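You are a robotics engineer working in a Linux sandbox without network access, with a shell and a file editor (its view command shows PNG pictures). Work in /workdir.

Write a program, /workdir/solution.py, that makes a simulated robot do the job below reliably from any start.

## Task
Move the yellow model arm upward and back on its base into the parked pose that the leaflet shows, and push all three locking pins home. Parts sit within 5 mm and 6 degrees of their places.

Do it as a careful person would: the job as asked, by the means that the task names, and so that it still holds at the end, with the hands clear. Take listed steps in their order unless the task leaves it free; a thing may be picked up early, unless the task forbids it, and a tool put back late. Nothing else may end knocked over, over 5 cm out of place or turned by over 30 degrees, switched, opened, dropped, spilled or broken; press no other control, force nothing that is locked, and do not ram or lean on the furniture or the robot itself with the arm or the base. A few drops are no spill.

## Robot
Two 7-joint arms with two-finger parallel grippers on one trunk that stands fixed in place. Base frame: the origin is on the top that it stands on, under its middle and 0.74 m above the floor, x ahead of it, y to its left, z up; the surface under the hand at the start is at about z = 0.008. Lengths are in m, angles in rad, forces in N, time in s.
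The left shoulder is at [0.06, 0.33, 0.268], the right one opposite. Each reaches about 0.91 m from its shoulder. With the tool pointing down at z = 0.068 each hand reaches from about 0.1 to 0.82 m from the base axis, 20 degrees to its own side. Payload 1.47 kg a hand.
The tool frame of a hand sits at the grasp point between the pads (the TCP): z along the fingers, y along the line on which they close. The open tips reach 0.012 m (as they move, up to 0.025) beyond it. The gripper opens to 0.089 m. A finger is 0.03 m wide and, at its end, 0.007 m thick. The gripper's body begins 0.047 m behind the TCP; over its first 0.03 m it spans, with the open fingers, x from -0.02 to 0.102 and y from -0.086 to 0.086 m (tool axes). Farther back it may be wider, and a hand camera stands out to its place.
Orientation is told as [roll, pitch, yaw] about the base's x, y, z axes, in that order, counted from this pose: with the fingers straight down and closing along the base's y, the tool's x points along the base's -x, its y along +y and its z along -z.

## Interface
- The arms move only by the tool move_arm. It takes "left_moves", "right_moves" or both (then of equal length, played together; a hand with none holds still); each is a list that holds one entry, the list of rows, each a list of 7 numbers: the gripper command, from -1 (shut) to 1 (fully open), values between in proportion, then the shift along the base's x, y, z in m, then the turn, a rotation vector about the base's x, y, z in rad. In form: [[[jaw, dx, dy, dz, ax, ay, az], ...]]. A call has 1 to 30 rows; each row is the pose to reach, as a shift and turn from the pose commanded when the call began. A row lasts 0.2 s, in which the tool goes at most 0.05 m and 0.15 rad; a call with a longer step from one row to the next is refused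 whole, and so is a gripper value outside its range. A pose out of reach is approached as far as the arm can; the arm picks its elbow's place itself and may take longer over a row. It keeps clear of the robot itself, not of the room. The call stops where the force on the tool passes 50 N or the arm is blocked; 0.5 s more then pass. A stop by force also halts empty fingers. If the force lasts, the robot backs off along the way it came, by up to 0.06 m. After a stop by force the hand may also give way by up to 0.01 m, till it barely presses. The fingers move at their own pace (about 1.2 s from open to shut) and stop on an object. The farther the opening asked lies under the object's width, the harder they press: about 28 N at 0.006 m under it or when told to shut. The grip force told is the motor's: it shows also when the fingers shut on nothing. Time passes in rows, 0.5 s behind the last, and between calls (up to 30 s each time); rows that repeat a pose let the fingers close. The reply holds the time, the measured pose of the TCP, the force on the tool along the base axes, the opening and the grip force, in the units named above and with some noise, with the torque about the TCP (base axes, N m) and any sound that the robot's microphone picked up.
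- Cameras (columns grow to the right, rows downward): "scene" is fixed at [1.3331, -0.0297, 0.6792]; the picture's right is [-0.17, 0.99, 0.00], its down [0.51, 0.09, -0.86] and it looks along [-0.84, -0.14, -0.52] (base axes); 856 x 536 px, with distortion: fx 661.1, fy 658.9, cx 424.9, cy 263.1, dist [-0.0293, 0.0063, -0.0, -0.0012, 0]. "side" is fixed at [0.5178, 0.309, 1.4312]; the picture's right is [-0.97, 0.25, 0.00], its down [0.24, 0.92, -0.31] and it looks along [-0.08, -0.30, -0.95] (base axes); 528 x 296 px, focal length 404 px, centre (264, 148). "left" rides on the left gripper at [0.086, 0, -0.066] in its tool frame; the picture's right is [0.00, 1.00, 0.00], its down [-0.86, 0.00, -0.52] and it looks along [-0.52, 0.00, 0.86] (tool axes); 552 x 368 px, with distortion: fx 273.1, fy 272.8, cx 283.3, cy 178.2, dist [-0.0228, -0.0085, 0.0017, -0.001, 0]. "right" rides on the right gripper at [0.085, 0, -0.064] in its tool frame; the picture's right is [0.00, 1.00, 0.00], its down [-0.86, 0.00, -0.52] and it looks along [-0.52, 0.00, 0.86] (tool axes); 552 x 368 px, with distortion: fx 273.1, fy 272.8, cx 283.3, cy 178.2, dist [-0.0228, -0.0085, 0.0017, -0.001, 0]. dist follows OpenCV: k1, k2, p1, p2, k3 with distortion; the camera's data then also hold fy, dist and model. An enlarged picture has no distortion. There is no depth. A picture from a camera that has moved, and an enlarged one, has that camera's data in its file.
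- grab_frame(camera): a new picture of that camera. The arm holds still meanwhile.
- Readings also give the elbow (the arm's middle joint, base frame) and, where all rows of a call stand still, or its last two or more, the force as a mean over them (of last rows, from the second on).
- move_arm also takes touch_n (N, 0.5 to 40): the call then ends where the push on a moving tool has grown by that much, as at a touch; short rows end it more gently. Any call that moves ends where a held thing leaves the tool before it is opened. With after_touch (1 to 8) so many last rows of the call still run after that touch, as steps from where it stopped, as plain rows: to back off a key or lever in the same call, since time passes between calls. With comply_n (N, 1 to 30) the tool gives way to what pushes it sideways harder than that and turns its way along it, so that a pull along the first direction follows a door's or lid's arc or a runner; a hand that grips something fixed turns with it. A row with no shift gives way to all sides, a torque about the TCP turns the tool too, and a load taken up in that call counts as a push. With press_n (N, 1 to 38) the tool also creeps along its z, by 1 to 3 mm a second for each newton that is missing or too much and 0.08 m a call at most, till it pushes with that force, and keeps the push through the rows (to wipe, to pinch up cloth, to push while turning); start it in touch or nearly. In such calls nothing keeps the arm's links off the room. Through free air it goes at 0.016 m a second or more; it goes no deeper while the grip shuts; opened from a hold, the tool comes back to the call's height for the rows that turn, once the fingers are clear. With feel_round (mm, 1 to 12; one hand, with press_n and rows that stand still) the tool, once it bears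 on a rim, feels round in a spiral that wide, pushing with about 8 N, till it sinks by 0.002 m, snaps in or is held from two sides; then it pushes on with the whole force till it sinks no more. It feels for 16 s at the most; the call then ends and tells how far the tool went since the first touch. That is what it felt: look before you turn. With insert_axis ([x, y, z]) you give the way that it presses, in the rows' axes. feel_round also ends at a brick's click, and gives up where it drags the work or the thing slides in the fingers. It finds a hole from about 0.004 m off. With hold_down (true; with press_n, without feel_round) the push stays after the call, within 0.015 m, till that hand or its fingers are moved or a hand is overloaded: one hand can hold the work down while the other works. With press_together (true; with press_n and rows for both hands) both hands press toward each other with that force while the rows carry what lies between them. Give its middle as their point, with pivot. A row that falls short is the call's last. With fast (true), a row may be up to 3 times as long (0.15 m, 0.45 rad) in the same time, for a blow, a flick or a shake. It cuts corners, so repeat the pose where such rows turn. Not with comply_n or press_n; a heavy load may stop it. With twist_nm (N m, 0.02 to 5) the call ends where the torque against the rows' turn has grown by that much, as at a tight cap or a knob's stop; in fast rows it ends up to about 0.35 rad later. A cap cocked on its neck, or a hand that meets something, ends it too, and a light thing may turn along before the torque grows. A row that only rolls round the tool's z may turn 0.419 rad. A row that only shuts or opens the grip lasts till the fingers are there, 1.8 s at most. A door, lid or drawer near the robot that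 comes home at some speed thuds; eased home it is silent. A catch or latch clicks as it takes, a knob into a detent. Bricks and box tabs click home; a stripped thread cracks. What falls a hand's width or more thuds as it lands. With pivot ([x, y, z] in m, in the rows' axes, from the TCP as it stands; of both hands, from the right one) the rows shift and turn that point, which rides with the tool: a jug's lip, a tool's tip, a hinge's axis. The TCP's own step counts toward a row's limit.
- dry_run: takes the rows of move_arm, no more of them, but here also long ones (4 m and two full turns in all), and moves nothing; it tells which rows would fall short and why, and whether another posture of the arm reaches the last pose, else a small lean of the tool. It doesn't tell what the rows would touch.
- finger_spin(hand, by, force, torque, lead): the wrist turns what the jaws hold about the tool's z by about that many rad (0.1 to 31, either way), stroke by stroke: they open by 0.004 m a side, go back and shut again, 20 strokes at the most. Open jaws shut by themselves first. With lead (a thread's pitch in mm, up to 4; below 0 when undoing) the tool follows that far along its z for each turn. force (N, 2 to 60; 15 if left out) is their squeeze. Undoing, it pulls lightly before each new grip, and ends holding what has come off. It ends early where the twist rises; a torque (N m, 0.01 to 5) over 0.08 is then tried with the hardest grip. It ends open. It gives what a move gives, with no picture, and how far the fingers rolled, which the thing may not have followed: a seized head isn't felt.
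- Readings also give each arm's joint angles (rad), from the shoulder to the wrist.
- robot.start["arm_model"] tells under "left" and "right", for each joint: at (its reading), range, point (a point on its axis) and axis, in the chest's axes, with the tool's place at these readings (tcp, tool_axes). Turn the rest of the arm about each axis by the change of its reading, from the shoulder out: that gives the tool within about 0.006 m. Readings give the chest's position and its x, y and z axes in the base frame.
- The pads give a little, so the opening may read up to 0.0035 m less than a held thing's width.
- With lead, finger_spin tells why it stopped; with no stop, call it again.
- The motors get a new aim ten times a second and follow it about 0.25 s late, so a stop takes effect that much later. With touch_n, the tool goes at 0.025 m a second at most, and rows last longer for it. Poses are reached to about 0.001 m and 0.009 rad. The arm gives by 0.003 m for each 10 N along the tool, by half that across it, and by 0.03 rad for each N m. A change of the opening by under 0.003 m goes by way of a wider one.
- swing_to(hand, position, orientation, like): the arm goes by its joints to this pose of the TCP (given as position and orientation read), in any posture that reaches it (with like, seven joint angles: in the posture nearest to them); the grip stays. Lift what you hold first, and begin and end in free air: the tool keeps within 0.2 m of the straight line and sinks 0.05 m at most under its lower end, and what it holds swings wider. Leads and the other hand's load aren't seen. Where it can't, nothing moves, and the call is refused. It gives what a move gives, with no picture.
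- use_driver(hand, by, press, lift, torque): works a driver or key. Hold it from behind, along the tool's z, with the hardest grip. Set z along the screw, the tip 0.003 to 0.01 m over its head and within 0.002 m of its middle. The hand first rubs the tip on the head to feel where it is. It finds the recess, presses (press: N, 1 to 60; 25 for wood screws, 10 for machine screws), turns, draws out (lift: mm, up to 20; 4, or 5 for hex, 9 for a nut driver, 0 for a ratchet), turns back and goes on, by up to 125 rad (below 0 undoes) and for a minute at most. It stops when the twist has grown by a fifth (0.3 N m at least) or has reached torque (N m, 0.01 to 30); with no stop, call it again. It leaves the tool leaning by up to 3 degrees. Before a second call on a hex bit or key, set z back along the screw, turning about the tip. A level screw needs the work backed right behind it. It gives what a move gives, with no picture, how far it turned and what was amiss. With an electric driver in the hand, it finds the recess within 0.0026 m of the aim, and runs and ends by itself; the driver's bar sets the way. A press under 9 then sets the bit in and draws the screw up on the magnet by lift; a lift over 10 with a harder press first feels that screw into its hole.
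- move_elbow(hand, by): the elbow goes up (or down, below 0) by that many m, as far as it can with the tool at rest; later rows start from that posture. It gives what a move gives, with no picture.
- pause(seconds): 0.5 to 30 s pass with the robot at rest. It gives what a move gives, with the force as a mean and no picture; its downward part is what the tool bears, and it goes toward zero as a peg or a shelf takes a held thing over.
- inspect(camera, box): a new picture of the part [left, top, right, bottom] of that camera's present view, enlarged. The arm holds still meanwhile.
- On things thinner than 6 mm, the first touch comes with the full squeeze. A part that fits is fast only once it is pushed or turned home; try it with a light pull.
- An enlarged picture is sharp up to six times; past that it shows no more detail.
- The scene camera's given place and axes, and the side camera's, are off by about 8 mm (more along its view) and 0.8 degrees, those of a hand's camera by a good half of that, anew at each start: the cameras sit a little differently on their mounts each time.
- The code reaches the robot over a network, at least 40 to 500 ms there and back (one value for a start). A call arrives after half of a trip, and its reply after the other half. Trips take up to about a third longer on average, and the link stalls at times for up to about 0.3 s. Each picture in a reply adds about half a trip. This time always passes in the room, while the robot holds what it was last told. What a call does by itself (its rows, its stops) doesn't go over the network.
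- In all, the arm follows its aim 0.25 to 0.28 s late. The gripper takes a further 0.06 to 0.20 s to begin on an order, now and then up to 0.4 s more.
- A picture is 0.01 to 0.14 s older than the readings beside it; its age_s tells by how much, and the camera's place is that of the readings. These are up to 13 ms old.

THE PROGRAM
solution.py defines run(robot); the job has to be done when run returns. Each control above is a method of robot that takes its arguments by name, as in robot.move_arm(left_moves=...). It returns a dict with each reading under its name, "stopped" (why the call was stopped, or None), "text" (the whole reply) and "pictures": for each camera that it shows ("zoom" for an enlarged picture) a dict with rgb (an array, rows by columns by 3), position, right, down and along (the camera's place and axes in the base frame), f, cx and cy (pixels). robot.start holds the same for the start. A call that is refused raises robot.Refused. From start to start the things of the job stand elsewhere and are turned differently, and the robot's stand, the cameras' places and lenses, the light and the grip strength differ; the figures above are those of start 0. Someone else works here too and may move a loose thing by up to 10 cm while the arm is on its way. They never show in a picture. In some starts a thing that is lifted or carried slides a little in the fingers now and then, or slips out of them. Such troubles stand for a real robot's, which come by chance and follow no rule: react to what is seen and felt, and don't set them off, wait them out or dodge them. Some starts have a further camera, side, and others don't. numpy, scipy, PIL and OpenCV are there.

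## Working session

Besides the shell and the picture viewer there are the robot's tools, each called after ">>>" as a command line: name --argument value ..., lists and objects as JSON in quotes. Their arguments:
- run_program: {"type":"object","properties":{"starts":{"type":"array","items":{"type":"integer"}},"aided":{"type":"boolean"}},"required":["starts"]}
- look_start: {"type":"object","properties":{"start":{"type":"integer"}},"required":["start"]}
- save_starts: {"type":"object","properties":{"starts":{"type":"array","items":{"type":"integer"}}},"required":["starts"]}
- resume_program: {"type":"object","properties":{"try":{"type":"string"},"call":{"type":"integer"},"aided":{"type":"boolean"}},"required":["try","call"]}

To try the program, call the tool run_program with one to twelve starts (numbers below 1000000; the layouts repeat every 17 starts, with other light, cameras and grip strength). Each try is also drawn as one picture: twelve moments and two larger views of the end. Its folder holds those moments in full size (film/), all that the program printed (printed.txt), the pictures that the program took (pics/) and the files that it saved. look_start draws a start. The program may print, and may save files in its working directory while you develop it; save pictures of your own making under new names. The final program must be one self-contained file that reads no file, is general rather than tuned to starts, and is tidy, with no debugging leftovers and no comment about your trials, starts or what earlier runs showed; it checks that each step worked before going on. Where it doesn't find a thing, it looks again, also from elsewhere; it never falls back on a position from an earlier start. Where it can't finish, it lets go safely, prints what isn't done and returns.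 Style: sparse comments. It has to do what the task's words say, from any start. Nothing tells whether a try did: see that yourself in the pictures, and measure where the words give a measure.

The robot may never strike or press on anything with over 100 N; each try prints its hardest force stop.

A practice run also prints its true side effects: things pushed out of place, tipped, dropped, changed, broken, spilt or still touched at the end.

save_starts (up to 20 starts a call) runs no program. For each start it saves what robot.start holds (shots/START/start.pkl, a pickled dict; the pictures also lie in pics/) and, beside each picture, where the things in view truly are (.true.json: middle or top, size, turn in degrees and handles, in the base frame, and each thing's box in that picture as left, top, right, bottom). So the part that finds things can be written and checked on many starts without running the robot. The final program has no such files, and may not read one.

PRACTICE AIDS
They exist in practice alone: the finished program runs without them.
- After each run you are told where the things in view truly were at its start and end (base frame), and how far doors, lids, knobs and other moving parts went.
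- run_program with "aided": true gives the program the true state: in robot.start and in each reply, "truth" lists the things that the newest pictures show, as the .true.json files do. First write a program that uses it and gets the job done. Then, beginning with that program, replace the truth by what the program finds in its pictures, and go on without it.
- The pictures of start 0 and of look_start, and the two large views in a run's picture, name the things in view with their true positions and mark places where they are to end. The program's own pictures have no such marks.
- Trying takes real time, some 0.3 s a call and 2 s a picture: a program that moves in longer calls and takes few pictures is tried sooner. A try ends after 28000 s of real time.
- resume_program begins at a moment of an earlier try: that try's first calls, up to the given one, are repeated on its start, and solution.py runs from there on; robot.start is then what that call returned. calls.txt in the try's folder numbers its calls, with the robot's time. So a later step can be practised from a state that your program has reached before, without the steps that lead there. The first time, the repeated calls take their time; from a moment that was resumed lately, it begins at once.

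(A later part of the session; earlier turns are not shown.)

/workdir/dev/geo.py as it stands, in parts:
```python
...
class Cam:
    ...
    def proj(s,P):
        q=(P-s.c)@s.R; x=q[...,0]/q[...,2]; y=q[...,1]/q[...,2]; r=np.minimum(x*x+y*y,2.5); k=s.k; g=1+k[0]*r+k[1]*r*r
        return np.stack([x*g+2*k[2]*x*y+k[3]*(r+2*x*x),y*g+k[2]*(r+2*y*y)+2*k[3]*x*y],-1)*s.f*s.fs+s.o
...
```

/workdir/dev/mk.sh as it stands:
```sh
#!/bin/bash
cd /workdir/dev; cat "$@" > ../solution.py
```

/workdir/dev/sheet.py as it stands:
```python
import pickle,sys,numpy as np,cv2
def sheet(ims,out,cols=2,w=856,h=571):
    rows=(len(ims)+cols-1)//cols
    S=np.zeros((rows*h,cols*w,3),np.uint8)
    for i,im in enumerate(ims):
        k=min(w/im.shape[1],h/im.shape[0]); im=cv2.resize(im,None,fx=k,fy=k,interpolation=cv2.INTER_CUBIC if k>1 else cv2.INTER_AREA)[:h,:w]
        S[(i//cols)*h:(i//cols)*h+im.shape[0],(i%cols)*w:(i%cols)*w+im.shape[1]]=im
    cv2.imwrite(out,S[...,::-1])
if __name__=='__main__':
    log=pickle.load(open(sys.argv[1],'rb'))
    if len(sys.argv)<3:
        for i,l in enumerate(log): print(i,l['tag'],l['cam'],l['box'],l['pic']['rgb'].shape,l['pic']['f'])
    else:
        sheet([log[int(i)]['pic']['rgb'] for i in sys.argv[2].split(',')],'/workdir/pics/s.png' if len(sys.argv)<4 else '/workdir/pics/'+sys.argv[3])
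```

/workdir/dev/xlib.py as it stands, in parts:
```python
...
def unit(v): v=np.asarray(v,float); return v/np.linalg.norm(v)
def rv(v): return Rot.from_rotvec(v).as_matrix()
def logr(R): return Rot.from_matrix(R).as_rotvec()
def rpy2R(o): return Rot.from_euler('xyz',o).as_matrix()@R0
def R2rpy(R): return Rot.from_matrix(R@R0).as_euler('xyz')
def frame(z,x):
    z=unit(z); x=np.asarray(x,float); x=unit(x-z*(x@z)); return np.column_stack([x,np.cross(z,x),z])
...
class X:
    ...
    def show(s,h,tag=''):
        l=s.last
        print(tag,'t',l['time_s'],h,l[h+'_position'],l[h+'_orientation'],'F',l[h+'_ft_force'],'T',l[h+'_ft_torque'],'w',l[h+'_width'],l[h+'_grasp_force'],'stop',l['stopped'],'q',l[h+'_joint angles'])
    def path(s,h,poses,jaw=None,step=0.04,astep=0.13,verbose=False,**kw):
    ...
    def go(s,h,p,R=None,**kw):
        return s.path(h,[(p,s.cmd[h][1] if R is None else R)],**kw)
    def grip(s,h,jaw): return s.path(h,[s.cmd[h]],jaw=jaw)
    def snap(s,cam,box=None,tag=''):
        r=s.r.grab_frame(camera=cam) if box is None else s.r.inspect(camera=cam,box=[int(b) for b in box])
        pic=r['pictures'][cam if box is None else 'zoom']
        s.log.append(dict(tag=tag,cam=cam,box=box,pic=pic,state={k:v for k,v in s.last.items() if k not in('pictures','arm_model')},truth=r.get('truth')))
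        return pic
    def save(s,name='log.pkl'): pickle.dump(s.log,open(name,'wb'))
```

>>> run_program --starts '[15,7,13]' --aided true

```text
start 15: the program ran to its end; ended at 5 s after 9 calls; force stops 0; side effects: none; picture: runs/005_start15/film.png
truly, at the start (base frame, m): locking pin middle [0.232, -0.021, 0.009], turned -72.0 degrees; locking pin middle [0.298, 0.269, 0.004], turned 112.0 degrees; locking pin middle [0.089, 0.165, 0.009], turned 93.0 degrees; model upper arm middle [0.389, -0.12, 0.172], turned to -55.0 degrees (shut -55.0, open 18.0); model forearm middle [0.468, -0.174, 0.196], turned to -98.0 degrees (shut -148.0, open -60.0); model turret middle [0.319, -0.121, 0.1], turned to 28.0 degrees (shut -40.0, open 60.0); model wrist middle [0.522, -0.162, 0.08], turned to -27.0 degrees (shut -50.0, open 35.0); locking pin rack middle [0.191, 0.092, 0.017], turned 135.0 degrees
truly, at the end (base frame, m): locking pin middle [0.232, -0.021, 0.009], turned -72.0 degrees; locking pin middle [0.298, 0.269, 0.004], turned 112.0 degrees; locking pin middle [0.089, 0.165, 0.009], turned 93.0 degrees; locking pin rack middle [0.191, 0.092, 0.017], turned 135.0 degrees; model upper arm middle [0.389, -0.12, 0.172], turned to -55.0 degrees (shut -55.0, open 18.0); leaflet middle [0.354, -0.577, 0.133], turned 130.0 degrees; model forearm middle [0.468, -0.174, 0.196], turned to -98.0 degrees (shut -148.0, open -60.0); model turret middle [0.319, -0.121, 0.1], turned to 28.0 degrees (shut -40.0, open 60.0)
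truly, parts that move: model upper arm turns from -55 (shut) to 18 (open) degrees: -55 at the start, -55 to -55 on the way, -55 at the end; model forearm turns from -148 (shut) to -60 (open) degrees: -98 at the start, -98 to -98 on the way, -98 at the end; model turret turns from -40 (shut) to 60 (open) degrees: 28 at the start, 28 to 28 on the way, 28 at the end; model wrist turns from -50 (shut) to 35 (open) degrees: -27 at the start, -27 to -27 on the way, -27 at the end
[ 0.51897228 -0.49785614  0.42566925] [ 5.34003696e-04 -1.45087303e-03 -6.91720945e-01]
 t 1.8 right [0.3669, -0.1329, 0.4396] [0.002, -0.002, 0.0] F [0.1, 0.6, 0.7] T [-0.04, 0.01, 0.01] w 0.0888 0.0 stop None q [1.019, -0.337, -0.337, 1.745, -0.11, 1.714, -2.457]
time_s: 4.2
left_position: [0.4016, 0.23, 0.2813]
left_orientation: [0.0, 0.0, 0.0]
left_ft_force: [0.3, 0.5, -0.7]
left_ft_torque: [0.03, 0.02, 0.01]
left_width: 0.0891
left_grasp_force: 0.0
left_joint angles: [1.218, -0.602, -0.742, 2.272, -0.401, 1.356, -2.48]
left_elbow: [0.049, 0.4683, 0.5332]
right_position: [0.5188, -0.498, 0.4253]
right_orientation: [0.006, -0.002, -0.69]
right_ft_force: [-0.5, 0.3, -0.7]
right_ft_torque: [-0.02, 0.0, 0.01]
right_width: 0.0888
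right_grasp_force: 0.1
right_joint angles: [-0.316, 0.098, -0.04, 1.354, 0.009, 1.686, -2.808]
right_elbow: [0.1367, -0.3544, 0.5543]
chest position: [0.0, -0.0002, 0.2679]
chest axes: [[1.0, -0.0001, 0.0], [0.0001, 1.0, 0.0], [0.0, 0.0, 1.0]]
[{'name': 'locking pin', 'centre': [0.232, -0.021, 0.009], 'size': [0.018, 0.018, 0.066], 'yaw': -72.0, 'tilt': 90, 'foot_top_z': [0.0, 0.018]}, {'name': 'locking pin', 'centre': [0.298, 0.269, 0.004], 'size': [0.018, 0.018, 0.066], 'yaw': 112.0, 'tilt': 68, 'foot_top_z': [-0.019, 0.027]}, {'name': 'locking pin', 'centre': [0.089, 0.165, 0.009], 'size': [0.018, 0.018, 0.066], 'yaw': 93.0, 'tilt': 90, 'foot_top_z': [-0.001, 0.019]}]

start 7: the program ran to its end; ended at 4 s after 9 calls; force stops 0; side effects: none; picture: runs/005_start7/film.png
truly, at the start (base frame, m): locking pin middle [0.324, 0.134, 0.009], turned -150.0 degrees; locking pin middle [0.232, -0.135, 0.009], turned 114.0 degrees; locking pin middle [0.365, 0.113, 0.007], turned 56.0 degrees; model forearm middle [0.538, -0.245, 0.196], turned to -98.0 degrees (shut -148.0, open -60.0); model upper arm middle [0.46, -0.19, 0.172], turned to -55.0 degrees (shut -55.0, open 18.0); model turret middle [0.39, -0.192, 0.1], turned to 28.0 degrees (shut -40.0, open 60.0); model wrist middle [0.593, -0.233, 0.08], turned to -27.0 degrees (shut -50.0, open 35.0); locking pin rack middle [0.262, 0.021, 0.017], turned 135.0 degrees
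truly, at the end (base frame, m): locking pin middle [0.324, 0.134, 0.009], turned -150.0 degrees; locking pin middle [0.232, -0.135, 0.009], turned 114.0 degrees; locking pin middle [0.365, 0.113, 0.007], turned 56.0 degrees; model forearm middle [0.538, -0.245, 0.196], turned to -98.0 degrees (shut -148.0, open -60.0); locking pin rack middle [0.262, 0.021, 0.017], turned 135.0 degrees; model upper arm middle [0.46, -0.19, 0.172], turned to -55.0 degrees (shut -55.0, open 18.0); model turret middle [0.39, -0.192, 0.1], turned to 28.0 degrees (shut -40.0, open 60.0); leaflet middle [0.38, -0.71, 0.133], turned 125.0 degrees; model wrist middle [0.593, -0.233, 0.08], turned to -27.0 degrees (shut -50.0, open 35.0)
truly, parts that move: model forearm turns from -148 (shut) to -60 (open) degrees: -98 at the start, -98 to -98 on the way, -98 at the end; model upper arm turns from -55 (shut) to 18 (open) degrees: -55 at the start, -55 to -55 on the way, -55 at the end; model turret turns from -40 (shut) to 60 (open) degrees: 28 at the start, 28 to 28 on the way, 28 at the end; model wrist turns from -50 (shut) to 35 (open) degrees: -27 at the start, -27 to -27 on the way, -27 at the end
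[ 0.51890338 -0.49755133  0.42578625] [ 4.86772923e-04 -1.43301376e-03 -6.91657179e-01]
 t 1.2 right [0.4527, -0.282, 0.3503] [0.001, -0.002, 0.0] F [-0.2, -0.6, 0.9] T [0.05, 0.0, 0.01] w 0.0887 0.0 stop None q [1.342, -0.555, -0.913, 1.957, -0.429, 1.546, -2.621]
time_s: 3.9
left_position: [0.3739, 0.1163, 0.3388]
left_orientation: [0.0, 0.0, 0.0]
left_ft_force: [0.4, 0.2, -0.8]
left_ft_torque: [0.0, 0.01, 0.01]
left_width: 0.0889
left_grasp_force: 0.0
left_joint angles: [0.929, -0.351, -0.272, 2.059, -0.094, 1.421, -2.456]
left_elbow: [0.0398, 0.3807, 0.5593]
right_position: [0.5185, -0.4977, 0.4258]
right_orientation: [0.002, -0.001, -0.691]
right_ft_force: [0.1, -0.2, -0.3]
right_ft_torque: [0.02, 0.01, 0.02]
right_width: 0.0887
right_grasp_force: 0.1
right_joint angles: [-0.332, 0.098, -0.021, 1.354, 0.003, 1.688, -2.803]
right_elbow: [0.1362, -0.358, 0.5538]
chest position: [-0.0001, -0.0, 0.268]
chest axes: [[1.0, 0.0, 0.0], [0.0, 1.0, 0.0], [0.0, 0.0, 1.0]]
[{'name': 'locking pin', 'centre': [0.324, 0.134, 0.009], 'size': [0.018, 0.018, 0.066], 'yaw': -150.0, 'tilt': 90, 'foot_top_z': [-0.001, 0.019]}, {'name': 'locking pin', 'centre': [0.232, -0.135, 0.009], 'size': [0.018, 0.018, 0.066], 'yaw': 114.0, 'tilt': 90, 'foot_top_z': [-0.001, 0.019]}, {'name': 'locking pin', 'centre': [0.365, 0.113, 0.007], 'size': [0.018, 0.018, 0.066], 'yaw': 56.0, 'tilt': 83, 'foot_top_z': [-0.007, 0.022]}]

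start 13: the program ran to its end; ended at 7 s after 9 calls; force stops 0; side effects: none; picture: runs/005_start13/film.png
truly, at the start (base frame, m): locking pin middle [0.221, -0.104, 0.009], turned 111.0 degrees; locking pin middle [0.131, -0.016, 0.009], turned 58.0 degrees; locking pin middle [0.248, -0.05, 0.009], turned 80.0 degrees; model upper arm middle [0.46, -0.19, 0.172], turned to -55.0 degrees (shut -55.0, open 18.0); model forearm middle [0.538, -0.245, 0.196], turned to -98.0 degrees (shut -148.0, open -60.0); model turret middle [0.39, -0.192, 0.1], turned to 28.0 degrees (shut -40.0, open 60.0); locking pin rack middle [0.262, 0.021, 0.017], turned 135.0 degrees; model wrist middle [0.593, -0.233, 0.08], turned to -27.0 degrees (shut -50.0, open 35.0)
truly, at the end (base frame, m): locking pin middle [0.221, -0.104, 0.009], turned 111.0 degrees; locking pin middle [0.131, -0.016, 0.009], turned 58.0 degrees; locking pin middle [0.248, -0.05, 0.009], turned 80.0 degrees; model upper arm middle [0.46, -0.19, 0.172], turned to -55.0 degrees (shut -55.0, open 18.0); model turret middle [0.39, -0.192, 0.1], turned to 28.0 degrees (shut -40.0, open 60.0); locking pin rack middle [0.262, 0.021, 0.017], turned 135.0 degrees; model forearm middle [0.538, -0.245, 0.196], turned to -98.0 degrees (shut -148.0, open -60.0); leaflet middle [0.482, -0.636, 0.133], turned 133.0 degrees; model wrist middle [0.593, -0.233, 0.08], turned to -27.0 degrees (shut -50.0, open 35.0)
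truly, parts that move: model upper arm turns from -55 (shut) to 18 (open) degrees: -55 at the start, -55 to -55 on the way, -55 at the end; model forearm turns from -148 (shut) to -60 (open) degrees: -98 at the start, -98 to -98 on the way, -98 at the end; model turret turns from -40 (shut) to 60 (open) degrees: 28 at the start, 28 to 28 on the way, 28 at the end; model wrist turns from -50 (shut) to 35 (open) degrees: -27 at the start, -27 to -27 on the way, -27 at the end
[ 0.51870327 -0.49748169  0.42564686] [ 5.85253069e-04 -1.45478556e-03 -6.91529984e-01]
 t 2.3 right [0.373, -0.2727, 0.4199] [0.002, -0.002, 0.002] F [0.4, 0.7, -0.5] T [0.0, -0.02, 0.02] w 0.0889 0.1 stop None q [1.107, -0.637, -0.567, 1.929, -0.332, 1.758, -2.574]
time_s: 4.9
left_position: [0.3898, 0.039, 0.3248]
left_orientation: [0.0, 0.0, 0.0]
left_ft_force: [0.1, 0.0, 0.2]
left_ft_torque: [-0.01, 0.02, 0.02]
left_width: 0.0887
left_grasp_force: 0.1
left_joint angles: [0.642, -0.136, 0.075, 1.911, 0.01, 1.365, -2.428]
left_elbow: [0.0662, 0.3185, 0.5646]
right_position: [0.5189, -0.4975, 0.4259]
right_orientation: [-0.003, -0.002, -0.688]
right_ft_force: [0.0, 0.1, 0.6]
right_ft_torque: [0.04, -0.02, 0.01]
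right_width: 0.0889
right_grasp_force: 0.2
right_joint angles: [-0.339, 0.101, -0.01, 1.347, -0.002, 1.691, -2.803]
right_elbow: [0.1364, -0.3575, 0.5528]
chest position: [-0.0002, 0.0, 0.2678]
chest axes: [[1.0, -0.0001, 0.0], [0.0001, 1.0, 0.0], [0.0, 0.0, 1.0]]
[{'name': 'locking pin', 'centre': [0.221, -0.104, 0.009], 'size': [0.018, 0.018, 0.066], 'yaw': 111.0, 'tilt': 90, 'foot_top_z': [0.0, 0.018]}, {'name': 'locking pin', 'centre': [0.131, -0.016, 0.009], 'size': [0.018, 0.018, 0.066], 'yaw': 58.0, 'tilt': 90, 'foot_top_z': [-0.001, 0.019]}, {'name': 'locking pin', 'centre': [0.248, -0.05, 0.009], 'size': [0.018, 0.018, 0.066], 'yaw': 80.0, 'tilt': 90, 'foot_top_z': [0.0, 0.018]}]
```

```bash
cd /workdir/dev; python3 - <<'EOF'
from sheet import *
L=lambda s,i:pickle.load(open(f'../runs/005_start{s}/log.pkl','rb'))[i]['pic']['rgb']
f=lambda s,n:cv2.imread(f'../runs/005_start{s}/film/'+sorted(__import__('os').listdir(f'../runs/005_start{s}/film'))[n])[...,::-1]
sheet([L(15,1),L(15,4),L(7,3),L(13,5),f(7,6),f(7,8)],'../pics/s.png',3,570,357)
print(f(7,6).shape)
EOF
cat ../runs/005_start7/calls.txt
```

```text
(400, 640, 3)
1 0.1 s inspect
2 0.1 s inspect
3 0.2 s inspect
4 1.2 s move_arm
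5 3.9 s swing_to
6 3.9 s inspect
7 4.0 s inspect
8 4.1 s inspect
9 4.1 s grab_frame
```

View /workdir/pics/s.png

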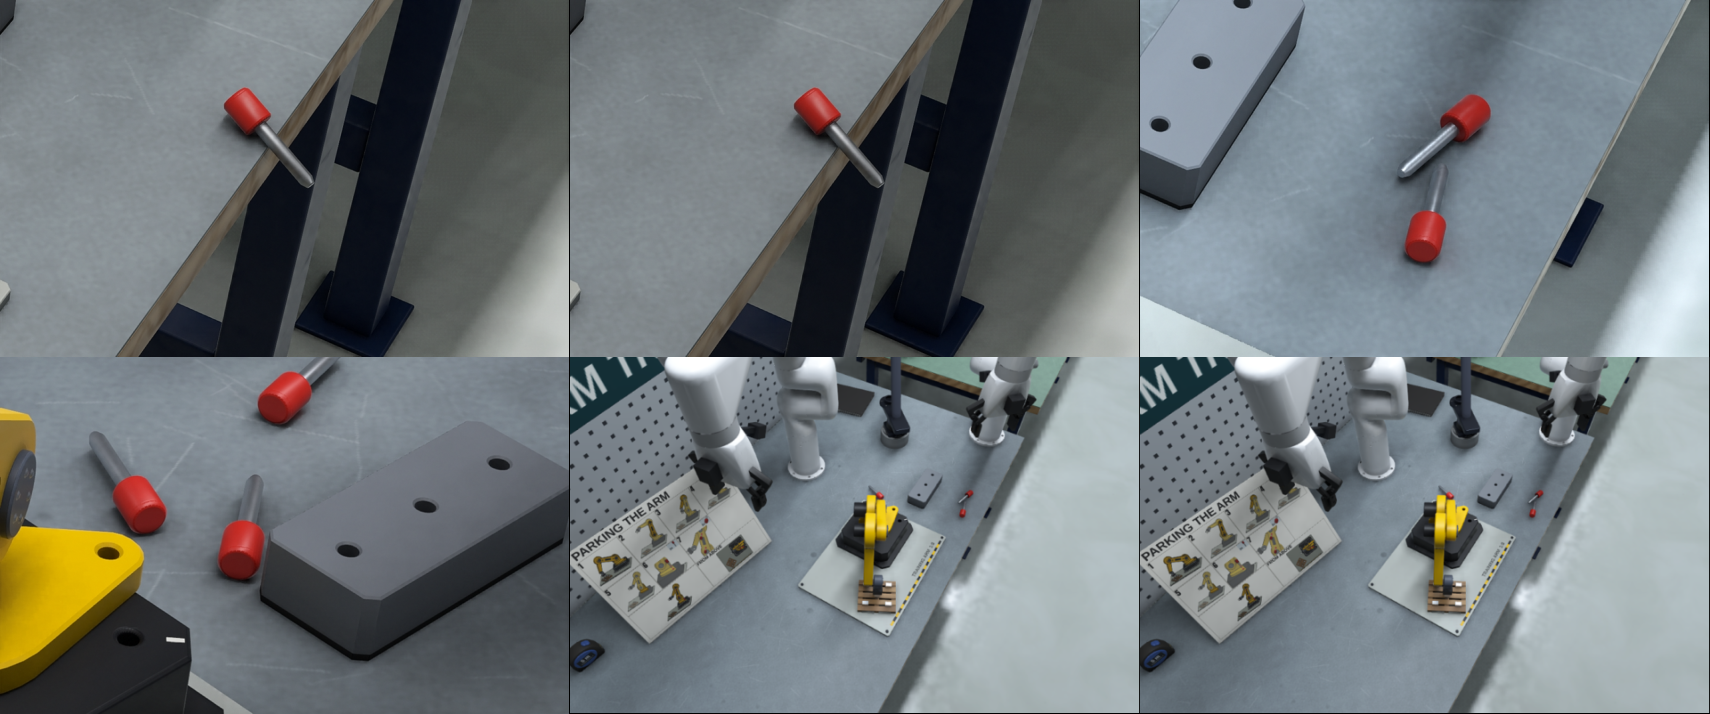

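```bash
cd /workdir/dev; ls ../runs/005_start7/film; cat > vkin.py <<'EOF'
def cross(a,b):
    return np.stack([a[...,1]*b[...,2]-a[...,2]*b[...,1],a[...,2]*b[...,0]-a[...,0]*b[...,2],a[...,0]*b[...,1]-a[...,1]*b[...,0]],-1)
class VK:
    def __init__(s,st,h):
        m=st['arm_model'][h]; C=np.array(st['chest axes']).T; c=np.array(st['chest position'])
        s.q0=np.array(m['at']); s.lim=np.array(m['range']); s.P=np.array(m['point'])@C.T+c; s.A=np.array([unit(C@a) for a in m['axis']])
        s.t=C@m['tcp']+c; s.T=Rot.from_matrix(C@np.array(m['tool_axes']).T).as_matrix(); s.K=np.array([np.cross(np.eye(3),a) for a in s.A]); s.K2=s.K@s.K
    def fk(s,Q):
        d=(Q-s.q0)[...,None,None]; E=np.eye(3)+np.sin(d)*s.K+(1-np.cos(d))*s.K2
        R=np.tile(np.eye(3),(len(Q),1,1)); t=np.zeros((len(Q),3)); P=[];A=[]
        for i in range(7):
            P.append(R@s.P[i]+t); A.append(R@s.A[i]); R=R@E[:,i]; t=P[-1]-R@s.P[i]
        return R@s.t+t,R@s.T,np.stack(P,1),np.stack(A,1)
    def step(s,Q,p1,R1,damp=1e-5):
        p,R,P,A=s.fk(Q); J=np.concatenate([cross(A,p[:,None]-P),A],2)
        e=np.c_[p1-p,Rot.from_matrix(R1@R.transpose(0,2,1)).as_rotvec()]
        dq=(J@np.linalg.solve(J.transpose(0,2,1)@J+damp*np.eye(6),e[...,None]))[...,0]
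        return dq,e
    def ik(s,p,R,n=120,seed=0):
        Q=np.random.default_rng(seed).uniform(s.lim[:,0],s.lim[:,1],(n,7))*.85
        for it in range(45):
            dq,e=s.step(Q,p,R,1e-3 if it<30 else 1e-5); Q=np.clip(Q+dq/np.maximum(1,np.abs(dq).max(1)/.5)[:,None],s.lim[:,0]+.05,s.lim[:,1]-.05)
        return Q[np.abs(e).max(1)<2e-4]
    def track(s,Q,poses):
        out=[Q]; err=np.zeros(len(Q))
        for p,R in poses:
            for it in range(2):
                dq,e=s.step(Q,p,R); Q=Q+dq
            err=np.maximum(err,np.abs(e).max(1)); out.append(Q)
        return np.stack(out,1),err
def dense(poses,step=.02,astep=.06):
    p,R=poses[0]; pts=[]
    for q,Q in poses[1:]:
        w=logr(Q@R.T); n=max(1,int(np.ceil(max(np.linalg.norm(q-p)/step,np.linalg.norm(w)/astep)-1e-6)))
        pts+=[(p+(q-p)*k/n,rv(w*k/n)@R) for k in range(1,n+1)]; p,R=q,Q
    return pts
EOF
cat > t1.py <<'EOF'
exec(open('xlib.py').read()); exec(open('vkin.py').read())
np.set_printoptions(precision=2,suppress=True,linewidth=170)
st=pickle.load(open('../shots/5/start.pkl','rb')); K=VK(st,'left'); ez=np.array([0,0,1.])
for O in ([.396,-.184,0],[.325,-.113,0],[.467,-.255,0]):
  O=np.array(O)
  for a,xx,zz,dn in ((-17,.1,.17,0),(-17,0,.25,0),(-17,.08,.32,0),(-45,.06,.2,0),(-45,.06,.2,30)):
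    a=np.radians(a); tx=np.array([np.cos(a),np.sin(a),0]); ty=np.cross(ez,tx); dn=np.radians(dn)
    p=O+tx*xx+ty*.03+ez*zz; R=frame(-ty*np.cos(dn)-ez*np.sin(dn),ez)
    t=time.time(); Q=K.ik(p,R); _,_,P,A=K.fk(Q); m=np.minimum(Q-K.lim[:,0],K.lim[:,1]-Q).min(1)
    i=np.argsort(-(np.minimum(m,.5)+P[:,3,2]*2))[:2]; print(O,round(np.degrees(a)),xx,zz,len(Q),round(time.time()-t,3))
    for j in i: print('    ',Q[j],P[j,3],P[j,5],m[j].round(2))
EOF
python3 t1.py
```

```text
00_0s.png
01_0s.png
02_0s.png
03_4s.png
04_4s.png
05_4s.png
06_4s.png
07_4s.png
08_4s.png
09_4s.png
10_4s.png
11_4s.png
[ 0.4  -0.18  0.  ] -17 0.1 0.17 38 0.022
     [ 0.63  0.82 -0.16  1.61  1.82  1.5  -2.41] [0.27 0.19 0.43] [0.52 0.07 0.23] 0.64
     [ 0.65  0.82 -0.17  1.61  1.83  1.51 -2.41] [0.26 0.19 0.43] [0.52 0.07 0.23] 0.64
[ 0.4  -0.18  0.  ] -17 0 0.25 56 0.021
     [ 0.67  0.39 -0.12  2.06  1.8   1.43 -2.45] [0.19 0.24 0.52] [0.43 0.09 0.31] 0.6
     [ 0.86  0.4  -0.32  2.06  1.85  1.5  -2.44] [0.18 0.22 0.52] [0.43 0.1  0.31] 0.62
[ 0.4  -0.18  0.  ] -17 0.08 0.32 69 0.021
     [ 0.64  0.48 -0.13  1.72  1.75  1.43 -2.21] [0.21 0.23 0.5 ] [0.49 0.08 0.37] 0.85
     [ 0.76  0.49 -0.29  1.72  1.8   1.48 -2.2 ] [0.2  0.21 0.5 ] [0.49 0.08 0.36] 0.86
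[ 0.4  -0.18  0.  ] -45 0.06 0.2 31 0.021
     [ 0.6   1.1  -0.13  1.04  1.53  1.83 -2.15] [0.3  0.17 0.36] [0.59 0.01 0.24] 0.91
     [ 0.61  1.1  -0.15  1.04  1.55  1.84 -2.15] [0.3  0.17 0.36] [0.59 0.01 0.24] 0.91
[ 0.4  -0.18  0.  ] -45 0.06 0.2 30 0.021
     [ 0.68  0.86 -0.11  1.12  1.1   1.54 -2.03] [0.26 0.17 0.42] [ 0.55 -0.02  0.35] 1.02
     [ 0.72  0.87 -0.18  1.12  1.15  1.57 -2.04] [0.26 0.17 0.42] [ 0.55 -0.02  0.35] 1.01
[ 0.33 -0.11  0.  ] -17 0.1 0.17 54 0.021
     [ 0.9   0.64 -0.51  2.03  1.88  1.73 -2.55] [0.21 0.18 0.48] [0.46 0.13 0.23] 0.5
     [ 0.74  0.6  -0.32  2.02  1.81  1.63 -2.57] [0.22 0.2  0.48] [0.46 0.13 0.23] 0.48
[ 0.33 -0.11  0.  ] -17 0 0.25 64 0.021
     [ 0.53  0.13 -0.04  2.41  1.74  1.46 -2.55] [0.14 0.29 0.55] [0.37 0.16 0.31] 0.5
     [ 0.72  0.13 -0.22  2.41  1.75  1.48 -2.55] [0.14 0.28 0.55] [0.37 0.16 0.31] 0.51
[ 0.33 -0.11  0.  ] -17 0.08 0.32 66 0.021
     [ 0.67  0.2  -0.22  2.12  1.71  1.48 -2.31] [0.15 0.27 0.55] [0.43 0.14 0.37] 0.74
     [ 0.16  0.2   0.33  2.12  1.65  1.39 -2.32] [0.16 0.3  0.54] [0.43 0.14 0.37] 0.73
[ 0.33 -0.11  0.  ] -45 0.06 0.2 38 0.021
     [ 0.68  0.76 -0.24  1.63  1.48  1.89 -2.41] [0.25 0.19 0.45] [0.53 0.08 0.26] 0.65
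     [ 0.69  0.76 -0.26  1.63  1.48  1.89 -2.41] [0.25 0.19 0.45] [0.53 0.08 0.26] 0.64
[ 0.33 -0.11  0.  ] -45 0.06 0.2 41 0.021
     [ 0.74  0.5  -0.18  1.7   1.1   1.46 -2.23] [0.2  0.21 0.5 ] [0.48 0.04 0.36] 0.82
     [ 0.35  0.51  0.3   1.71  0.92  1.31 -2.15] [0.23 0.25 0.5 ] [0.48 0.05 0.36] 0.9
[ 0.47 -0.26  0.  ] -17 0.1 0.17 28 0.021
     [ 0.59  1.17 -0.06  0.98  1.77  1.37 -2.16] [0.3  0.17 0.33] [ 0.58 -0.    0.21] 0.89
     [ 0.61  1.17 -0.09  0.98  1.79  1.39 -2.16] [0.3  0.17 0.33] [ 0.58 -0.    0.21] 0.89
[ 0.47 -0.26  0.  ] -17 0 0.25 41 0.02
     [ 0.65  0.66 -0.05  1.63  1.8   1.36 -2.31] [0.24 0.2  0.47] [0.49 0.03 0.3 ] 0.75
     [ 0.75  0.67 -0.19  1.63  1.86  1.42 -2.3 ] [0.23 0.19 0.47] [0.49 0.03 0.3 ] 0.76
[ 0.47 -0.26  0.  ] -17 0.08 0.32 35 0.021
     [ 0.62  0.83 -0.07  1.18  1.73  1.35 -2.02] [0.27 0.19 0.43] [0.56 0.01 0.35] 1.04
     [ 0.67  0.83 -0.16  1.18  1.79  1.38 -2.01] [0.26 0.18 0.43] [0.56 0.01 0.35] 1.04
[ 0.47 -0.26  0.  ] -45 0.06 0.2 0 0.021
[ 0.47 -0.26  0.  ] -45 0.06 0.2 0 0.02
```

```bash
cd /workdir/dev; cat > e4.py <<'EOF'
def run(robot):
    x=X(robot); K=VK(robot.start,'left'); KR=VK(robot.start,'right'); ez=np.array([0,0,1.])
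    sc=robot.start['pictures']['scene']
    def px(P):
        q=np.array(P)-sc['position']; return np.array([q@sc['right'],q@sc['down']])/(q@sc['along'])*sc['f']+[sc['cx'],sc['cy']]
    def swing(h,q,k):
        p,R,_,_=k.fk(np.array([q],float)); p=p[0];R=R[0]
        x.last=robot.swing_to(hand=h,position=list(p),orientation=list(R2rpy(R)),like=list(map(float,q))); x.cmd[h]=(p,R); x.show(h,'swing')
    x.go('right',x.cmd['right'][0]+[0,0,.08]); swing('right',[-0.35,0.1,0,1.35,0,1.69,-2.8],KR)
    p=np.array([.45,.1,.27]); los=unit(p+[0,0,.06]-sc['position']); z=unit(-ez-los*(-ez@los))
    def shot(tag):
        x.last=robot.pause(seconds=.5); c=px(p-z*.07); x.snap('scene',[c[0]-170,c[1]-107,c[0]+170,c[1]+107],tag)
        c=px(p-z*.015); x.snap('scene',[c[0]-90,c[1]-57,c[0]+90,c[1]+57],tag); x.show('left',tag)
    x.go('left',p,frame(z,los)); shot('front open')
    for j in (-.2,-.6,-1): x.grip('left',j); shot('front %g'%j)
    x.snap('left',None,'shut')
    x.go('left',p,frame(z,np.cross(los,z))); shot('side')
    x.snap('scene',None,'side')
    O=np.array([0.3957,-0.1836,0]); a=np.radians(-17); tx=np.array([np.cos(a),np.sin(a),0]); ty=np.cross(ez,tx)
    x.go('left',O+tx*.1+ty*.15+ez*.25,frame(-ty,ez)); x.show('left')
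    swing('left',K.track(np.array([[ 0.63,0.82,-0.16,1.61,1.82,1.5,-2.41]]),[x.cmd['left']]*5)[0][0,-1],K)
    x.snap('scene',None,'pre')
    def link(a): a=np.radians(a); return -np.sin(a)*tx+np.cos(a)*ez, np.cos(a)*tx+np.sin(a)*ez
    def truth(): return {t['name'][6:]:t['now'] for t in robot.grab_frame(camera='scene')['truth'] if 'now' in t}
    S=O+ez*.128
    def pose(a,gap=0,out=0):
        u,n=link(a); return S+u*.115+n*(.0253+.010+gap)+ty*(.004+.024+out),frame(-ty,u)
    x.path('left',[pose(-55,.008,.05),pose(-55,.008)],step=.02); x.show('left','in')
    for a in (-53,-50,-45,-35,-20,-5,5,12,15,16,17,18,19,20,21):
        x.path('left',[pose(a)]*1,step=.008); x.show('left',f'up {a}')
        if a in(-45,-5,15,18,21): print(truth())
        if np.linalg.norm(x.last['left_ft_force'])>15: break
    x.snap('scene',None,'up')
    x.path('left',[pose(a,.006),pose(a,.006,.06)],step=.02); print(truth())
    x.save()
EOF
./mk.sh xlib.py vkin.py e4.py
```

```text
(no output)
```

>>> run_program --starts '[5]' --aided true

```text
start 5: the program ran to its end; ended at 43 s after 51 calls; force stops 0; side effects: none; picture: runs/006_start5/film.png
truly, at the start (base frame, m): locking pin middle [0.193, -0.123, 0.009], turned -65.0 degrees; locking pin middle [0.277, 0.203, 0.009], turned -3.0 degrees; locking pin middle [0.37, 0.019, 0.009], turned -58.0 degrees; model forearm middle [0.538, -0.245, 0.196], turned to -98.0 degrees (shut -148.0, open -60.0); model upper arm middle [0.46, -0.19, 0.172], turned to -55.0 degrees (shut -55.0, open 18.0); model turret middle [0.39, -0.192, 0.1], turned to 28.0 degrees (shut -40.0, open 60.0); model wrist middle [0.593, -0.233, 0.08], turned to -27.0 degrees (shut -50.0, open 35.0); locking pin rack middle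 [0.177, -0.047, 0.017], turned 116.0 degrees
truly, at the end (base frame, m): locking pin middle [0.277, 0.203, 0.009], turned -3.0 degrees; locking pin middle [0.37, 0.019, 0.009], turned -58.0 degrees; model upper arm middle [0.376, -0.166, 0.201], turned to 18.3 degrees (shut -55.0, open 18.0); model forearm middle [0.371, -0.194, 0.295], turned to -98.3 degrees (shut -148.0, open -60.0); model wrist middle [0.499, -0.2, 0.308], turned to -27.3 degrees (shut -50.0, open 35.0); model turret middle [0.39, -0.192, 0.1], turned to 30.0 degrees (shut -40.0, open 60.0); locking pin rack middle [0.177, -0.047, 0.017], turned 116.0 degrees; leaflet middle [0.668, -0.671, 0.133], turned 116.0 degrees
truly, parts that move: model forearm turns from -148 (shut) to -60 (open) degrees: -98 at the start, -98.3 to -98 on the way, -98.3 at the end; model upper arm turns from -55 (shut) to 18 (open) degrees: -55 at the start, -55 to 18.3 on the way, 18.3 at the end; model turret turns from -40 (shut) to 60 (open) degrees: 28 at the start, 28 to 30 on the way, 30 at the end; model wrist turns from -50 (shut) to 35 (open) degrees: -27 at the start, -27.3 to -27 on the way, -27.3 at the end
.04, 0.08] w 0.0002 22.7 stop None q [0.586, 0.733, -0.087, 1.649, 1.775, 1.443, -1.773]
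up -20 t 32.9 left [0.4775, -0.1764, 0.2219] [1.559, 1.222, 2.847] F [6.5, -0.8, -2.7] T [-0.01, -0.11, 0.07] w 0.0002 22.7 stop None q [0.597, 0.63, -0.087, 1.758, 1.78, 1.438, -2.044]
up -5 t 34.2 left [0.4505, -0.1688, 0.2392] [1.517, 1.487, 2.803] F [6.8, -3.1, -1.3] T [-0.01, -0.06, 0.08] w 0.0002 22.4 stop None q [0.642, 0.522, -0.117, 1.88, 1.796, 1.438, -2.321]
{'upper arm': -4.9, 'forearm': -98.1, 'wrist': -27.1, 'turret': 29.6}
up 5 t 35.4 left [0.4315, -0.1638, 0.2457] [-1.561, 1.479, -0.279] F [5.1, -2.6, -0.3] T [-0.02, -0.06, 0.06] w 0.0002 22.1 stop None q [0.651, 0.463, -0.115, 1.955, 1.799, 1.436, -2.515]
up 12 t 36.4 left [0.418, -0.1598, 0.2484] [-1.582, 1.356, -0.298] F [5.9, -4.6, -1.2] T [-0.01, -0.06, 0.07] w 0.0002 22.3 stop None q [0.658, 0.422, -0.112, 2.009, 1.805, 1.433, -2.653]
up 15 t 37.2 left [0.4117, -0.1579, 0.2493] [-1.578, 1.307, -0.299] F [5.9, -3.8, 0.0] T [-0.03, -0.07, 0.13] w 0.0002 22.2 stop None q [0.661, 0.405, -0.112, 2.032, 1.805, 1.431, -2.709]
{'upper arm': 14.8, 'forearm': -98.2, 'wrist': -27.1, 'turret': 29.6}
up 16 t 38.0 left [0.4093, -0.1573, 0.2491] [-1.564, 1.292, -0.287] F [5.3, -4.1, 0.0] T [-0.06, -0.05, 0.09] w 0.0002 22.3 stop None q [0.663, 0.398, -0.112, 2.039, 1.801, 1.428, -2.724]
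up 17 t 38.8 left [0.4074, -0.1564, 0.2495] [-1.585, 1.269, -0.304] F [4.7, -3.0, 1.0] T [-0.02, -0.01, 0.14] w 0.0002 22.5 stop None q [0.663, 0.393, -0.11, 2.049, 1.808, 1.433, -2.752]
up 18 t 39.5 left [0.4055, -0.1559, 0.2496] [-1.573, 1.251, -0.293] F [4.7, -2.9, -0.6] T [-0.07, -0.06, 0.08] w 0.0002 22.9 stop None q [0.665, 0.387, -0.11, 2.054, 1.805, 1.429, -2.77]
{'upper arm': 17.7, 'forearm': -98.2, 'wrist': -27.2, 'turret': 29.6}
up 19 t 40.4 left [0.4041, -0.1555, 0.2497] [-1.585, 1.237, -0.296] F [6.3, -3.9, 0.0] T [-0.05, -0.08, 0.1] w 0.0002 22.6 stop None q [0.665, 0.38, -0.108, 2.066, 1.815, 1.426, -2.791]
up 20 t 41.1 left [0.4038, -0.1553, 0.2501] [-1.576, 1.213, -0.288] F [9.7, -7.4, -0.3] T [-0.04, -0.09, 0.24] w 0.0002 22.6 stop None q [0.667, 0.377, -0.108, 2.068, 1.815, 1.422, -2.815]
up 21 t 41.9 left [0.404, -0.1549, 0.2505] [-1.579, 1.199, -0.288] F [13.4, -10.3, -0.1] T [0.03, 0.02, 0.29] w 0.0002 22.6 stop None q [0.667, 0.375, -0.108, 2.072, 1.817, 1.422, -2.831]
{'upper arm': 18.3, 'forearm': -98.3, 'wrist': -27.3, 'turret': 29.7}
{'upper arm': 18.3, 'forearm': -98.3, 'wrist': -27.3, 'turret': 30.0}
```

```bash
cd /workdir/dev; cut -c1-190 ../runs/006_start5/printed.txt | head -22; python3 - <<'EOF'
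from holes import *
log=pickle.load(open('../runs/006_start5/log.pkl','rb'))
from xlib import rpy2R
e=np.array([-2.9,0.8,-12.5,-7.6,-2.7,4.4,0])/1000
def rectv(i,ax,x0,x1,z0,z1,S=4000,dep=0):
    l=log[i]; c=Cam(l['pic']).set(e); p=np.array(l['state']['left_position']); R=rpy2R(l['state']['left_orientation'])
    X,Y=np.meshgrid(np.arange(x0,x1,1/S),np.arange(z0,z1,1/S)); uv=c.proj(p+X[...,None]*R[:,ax]+Y[...,None]*R[:,2]+dep*R[:,1-ax]).astype('f')
    im=cv2.remap(c.pic['rgb'],uv[...,0],uv[...,1],cv2.INTER_CUBIC); im=(255*(im/255)**.6).astype('u1')
    g=.02 if S<6000 else .01
    for a in np.arange(-.3,.3,g):
        u=int(round((a-x0)*S)); cv2.line(im,(u,0),(u,9999),(255,0,0) if abs(a)<1e-6 else (0,200,255),1); cv2.putText(im,'%d'%round(a*1000),(u+2,12),0,.4,(200,0,0))
        u=int(round((a-z0)*S)); cv2.line(im,(0,u),(9999,u),(255,0,0) if abs(a)<1e-6 else (0,200,255),1); cv2.putText(im,'%d'%round(a*1000),(2,u-2),0,.4,(200,0,0))
    return im
for i,l in enumerate(log): print(i,l['tag'],l['state']['left_width'])
sheet([rectv(0,1,-.1,.1,-.19,.035,3000),rectv(9,0,-.085,.13,-.19,.035,3000),rectv(7,1,-.06,.06,-.07,.035,6000,-.015),rectv(3,1,-.06,.06,-.07,.035,6000,-.015)],'../pics/s.png',2,720,675)
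EOF
```

```text
swing t 3.9 right [0.5195, -0.4976, 0.4257] [0.004, 0.0, -0.689] F [0.1, 0.3, -0.3] T [-0.01, 0.0, 0.02] w 0.0889 0.1 stop None q [-0.358, 0.101, 0.007, 1.347, 0.003, 1.689, -2.803]
front open t 7.1 left [0.4493, 0.0998, 0.2701] [-0.002, -0.55, 0.747] F [0.3, -0.2, 0.4] T [0.02, -0.02, -0.01] w 0.0891 0.1 stop None q [0.728, -0.122, 0.054, 2.136, -0.595, 1.173, -1.365]
front -0.2 t 10.1 left [0.4493, 0.0997, 0.27] [-0.002, -0.55, 0.747] F [-0.3, 0.2, -0.8] T [0.02, -0.03, -0.03] w 0.0357 0.0 stop None q [0.728, -0.122, 0.054, 2.136, -0.595, 1.173, -1.365]
front -0.6 t 12.4 left [0.4493, 0.0997, 0.27] [-0.002, -0.55, 0.747] F [0.0, 0.7, 0.7] T [-0.01, -0.02, -0.05] w 0.0175 0.1 stop None q [0.728, -0.122, 0.054, 2.136, -0.595, 1.173, -1.365]
front -1 t 15.0 left [0.4493, 0.0997, 0.2699] [-0.002, -0.55, 0.747] F [-0.1, -0.1, 1.1] T [-0.02, -0.01, -0.01] w 0.0002 23.1 stop None q [0.728, -0.122, 0.054, 2.136, -0.595, 1.173, -1.365
side t 19.4 left [0.4501, 0.1, 0.2697] [-0.55, -0.005, 2.316] F [-0.6, -0.1, -0.7] T [0.03, -0.02, 0.0] w 0.0002 22.5 stop None q [0.641, -0.119, 0.138, 2.133, -0.585, 1.171, 0.194]
 t 23.6 left [0.5353, -0.0695, 0.2509] [-1.569, 1.569, -0.297] F [0.2, 0.5, 0.6] T [-0.01, 0.03, 0.02] w 0.0002 22.4 stop None q [0.651, 0.663, -0.469, 1.707, 1.763, 1.78, -2.3]
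solution.py:107: UserWarning: Gimbal lock detected. Setting third angle to zero since it is not possible to uniquely determine all angles.
  swing('left',K.track(np.array([[ 0.63,0.82,-0.16,1.61,1.82,1.5,-2.41]]),[x.cmd['left']]*5)[0][0,-1],K)
swing t 24.7 left [0.5357, -0.0698, 0.25] [1.928, 1.567, -3.082] F [0.7, -0.1, -0.2] T [-0.02, -0.04, 0.01] w 0.0002 22.3 stop None q [0.45, 0.627, -0.208, 1.702, 1.649, 1.665, -2.311]
in t 27.5 left [0.517, -0.1912, 0.1588] [1.569, 0.611, 2.841] F [0.0, 0.1, -0.1] T [0.04, 0.01, 0.0] w 0.0002 22.8 stop None q [0.571, 0.892, -0.084, 1.499, 1.775, 1.468, -1.433]
up -53 t 28.5 left [0.5151, -0.1881, 0.1647] [1.56, 0.644, 2.847] F [5.8, -3.0, -6.5] T [0.04, -0.05, 0.13] w 0.0002 22.6 stop None q [0.572, 0.857, -0.086, 1.538, 1.777, 1.457, -1.47]
up -50 t 29.2 left [0.5127, -0.187, 0.171] [1.56, 0.695, 2.848] F [5.4, -2.2, -6.9] T [0.06, -0.09, 0.04] w 0.0002 22.5 stop None q [0.574, 0.836, -0.086, 1.555, 1.777, 1.456, -1.517]
up -45 t 30.2 left [0.5091, -0.186, 0.1806] [1.555, 0.787, 2.845] F [5.6, -2.6, -5.5] T [0.06, -0.1, 0.07] w 0.0002 22.9 stop None q [0.579, 0.801, -0.087, 1.585, 1.775, 1.449, -1.604]
{'upper arm': -45.9, 'forearm': -98.0, 'wrist': -27.0, 'turret': 29.1}
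up -35 t 31.5 left [0.4983, -0.1827, 0.199] [1.553, 0.96, 2.841] F [6.4, -2.6, -4.2] T [0.02, -0.04, 0.08] w 0.0002 22.7 stop None q [0.586, 0.733, -0.087, 1.649, 1.775, 1.443, -1.773]
up -20 t 32.9 left [0.4775, -0.1764, 0.2219] [1.559, 1.222, 2.847] F [6.5, -0.8, -2.7] T [-0.01, -0.11, 0.07] w 0.0002 22.7 stop None q [0.597, 0.63, -0.087, 1.758, 1.78, 1.438, -2.044]
up -5 t 34.2 left [0.4505, -0.1688, 0.2392] [1.517, 1.487, 2.803] F [6.8, -3.1, -1.3] T [-0.01, -0.06, 0.08] w 0.0002 22.4 stop None q [0.642, 0.522, -0.117, 1.88, 1.796, 1.438, -2.321]
{'upper arm': -4.9, 'forearm': -98.1, 'wrist': -27.1, 'turret': 29.6}
up 5 t 35.4 left [0.4315, -0.1638, 0.2457] [-1.561, 1.479, -0.279] F [5.1, -2.6, -0.3] T [-0.02, -0.06, 0.06] w 0.0002 22.1 stop None q [0.651, 0.463, -0.115, 1.955, 1.799, 1.436, -2.515]
up 12 t 36.4 left [0.418, -0.1598, 0.2484] [-1.582, 1.356, -0.298] F [5.9, -4.6, -1.2] T [-0.01, -0.06, 0.07] w 0.0002 22.3 stop None q [0.658, 0.422, -0.112, 2.009, 1.805, 1.433, -2.653]
up 15 t 37.2 left [0.4117, -0.1579, 0.2493] [-1.578, 1.307, -0.299] F [5.9, -3.8, 0.0] T [-0.03, -0.07, 0.13] w 0.0002 22.2 stop None q [0.661, 0.405, -0.112, 2.032, 1.805, 1.431, -2.709]
0 front open 0.0891
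1 front open 0.0891
2 front -0.2 0.0357
3 front -0.2 0.0357
4 front -0.6 0.0175
5 front -0.6 0.0175
6 front -1 0.0002
7 front -1 0.0002
8 shut 0.0002
9 side 0.0002
10 side 0.0002
11 side 0.0002
12 pre 0.0002
13 up 0.0002
```

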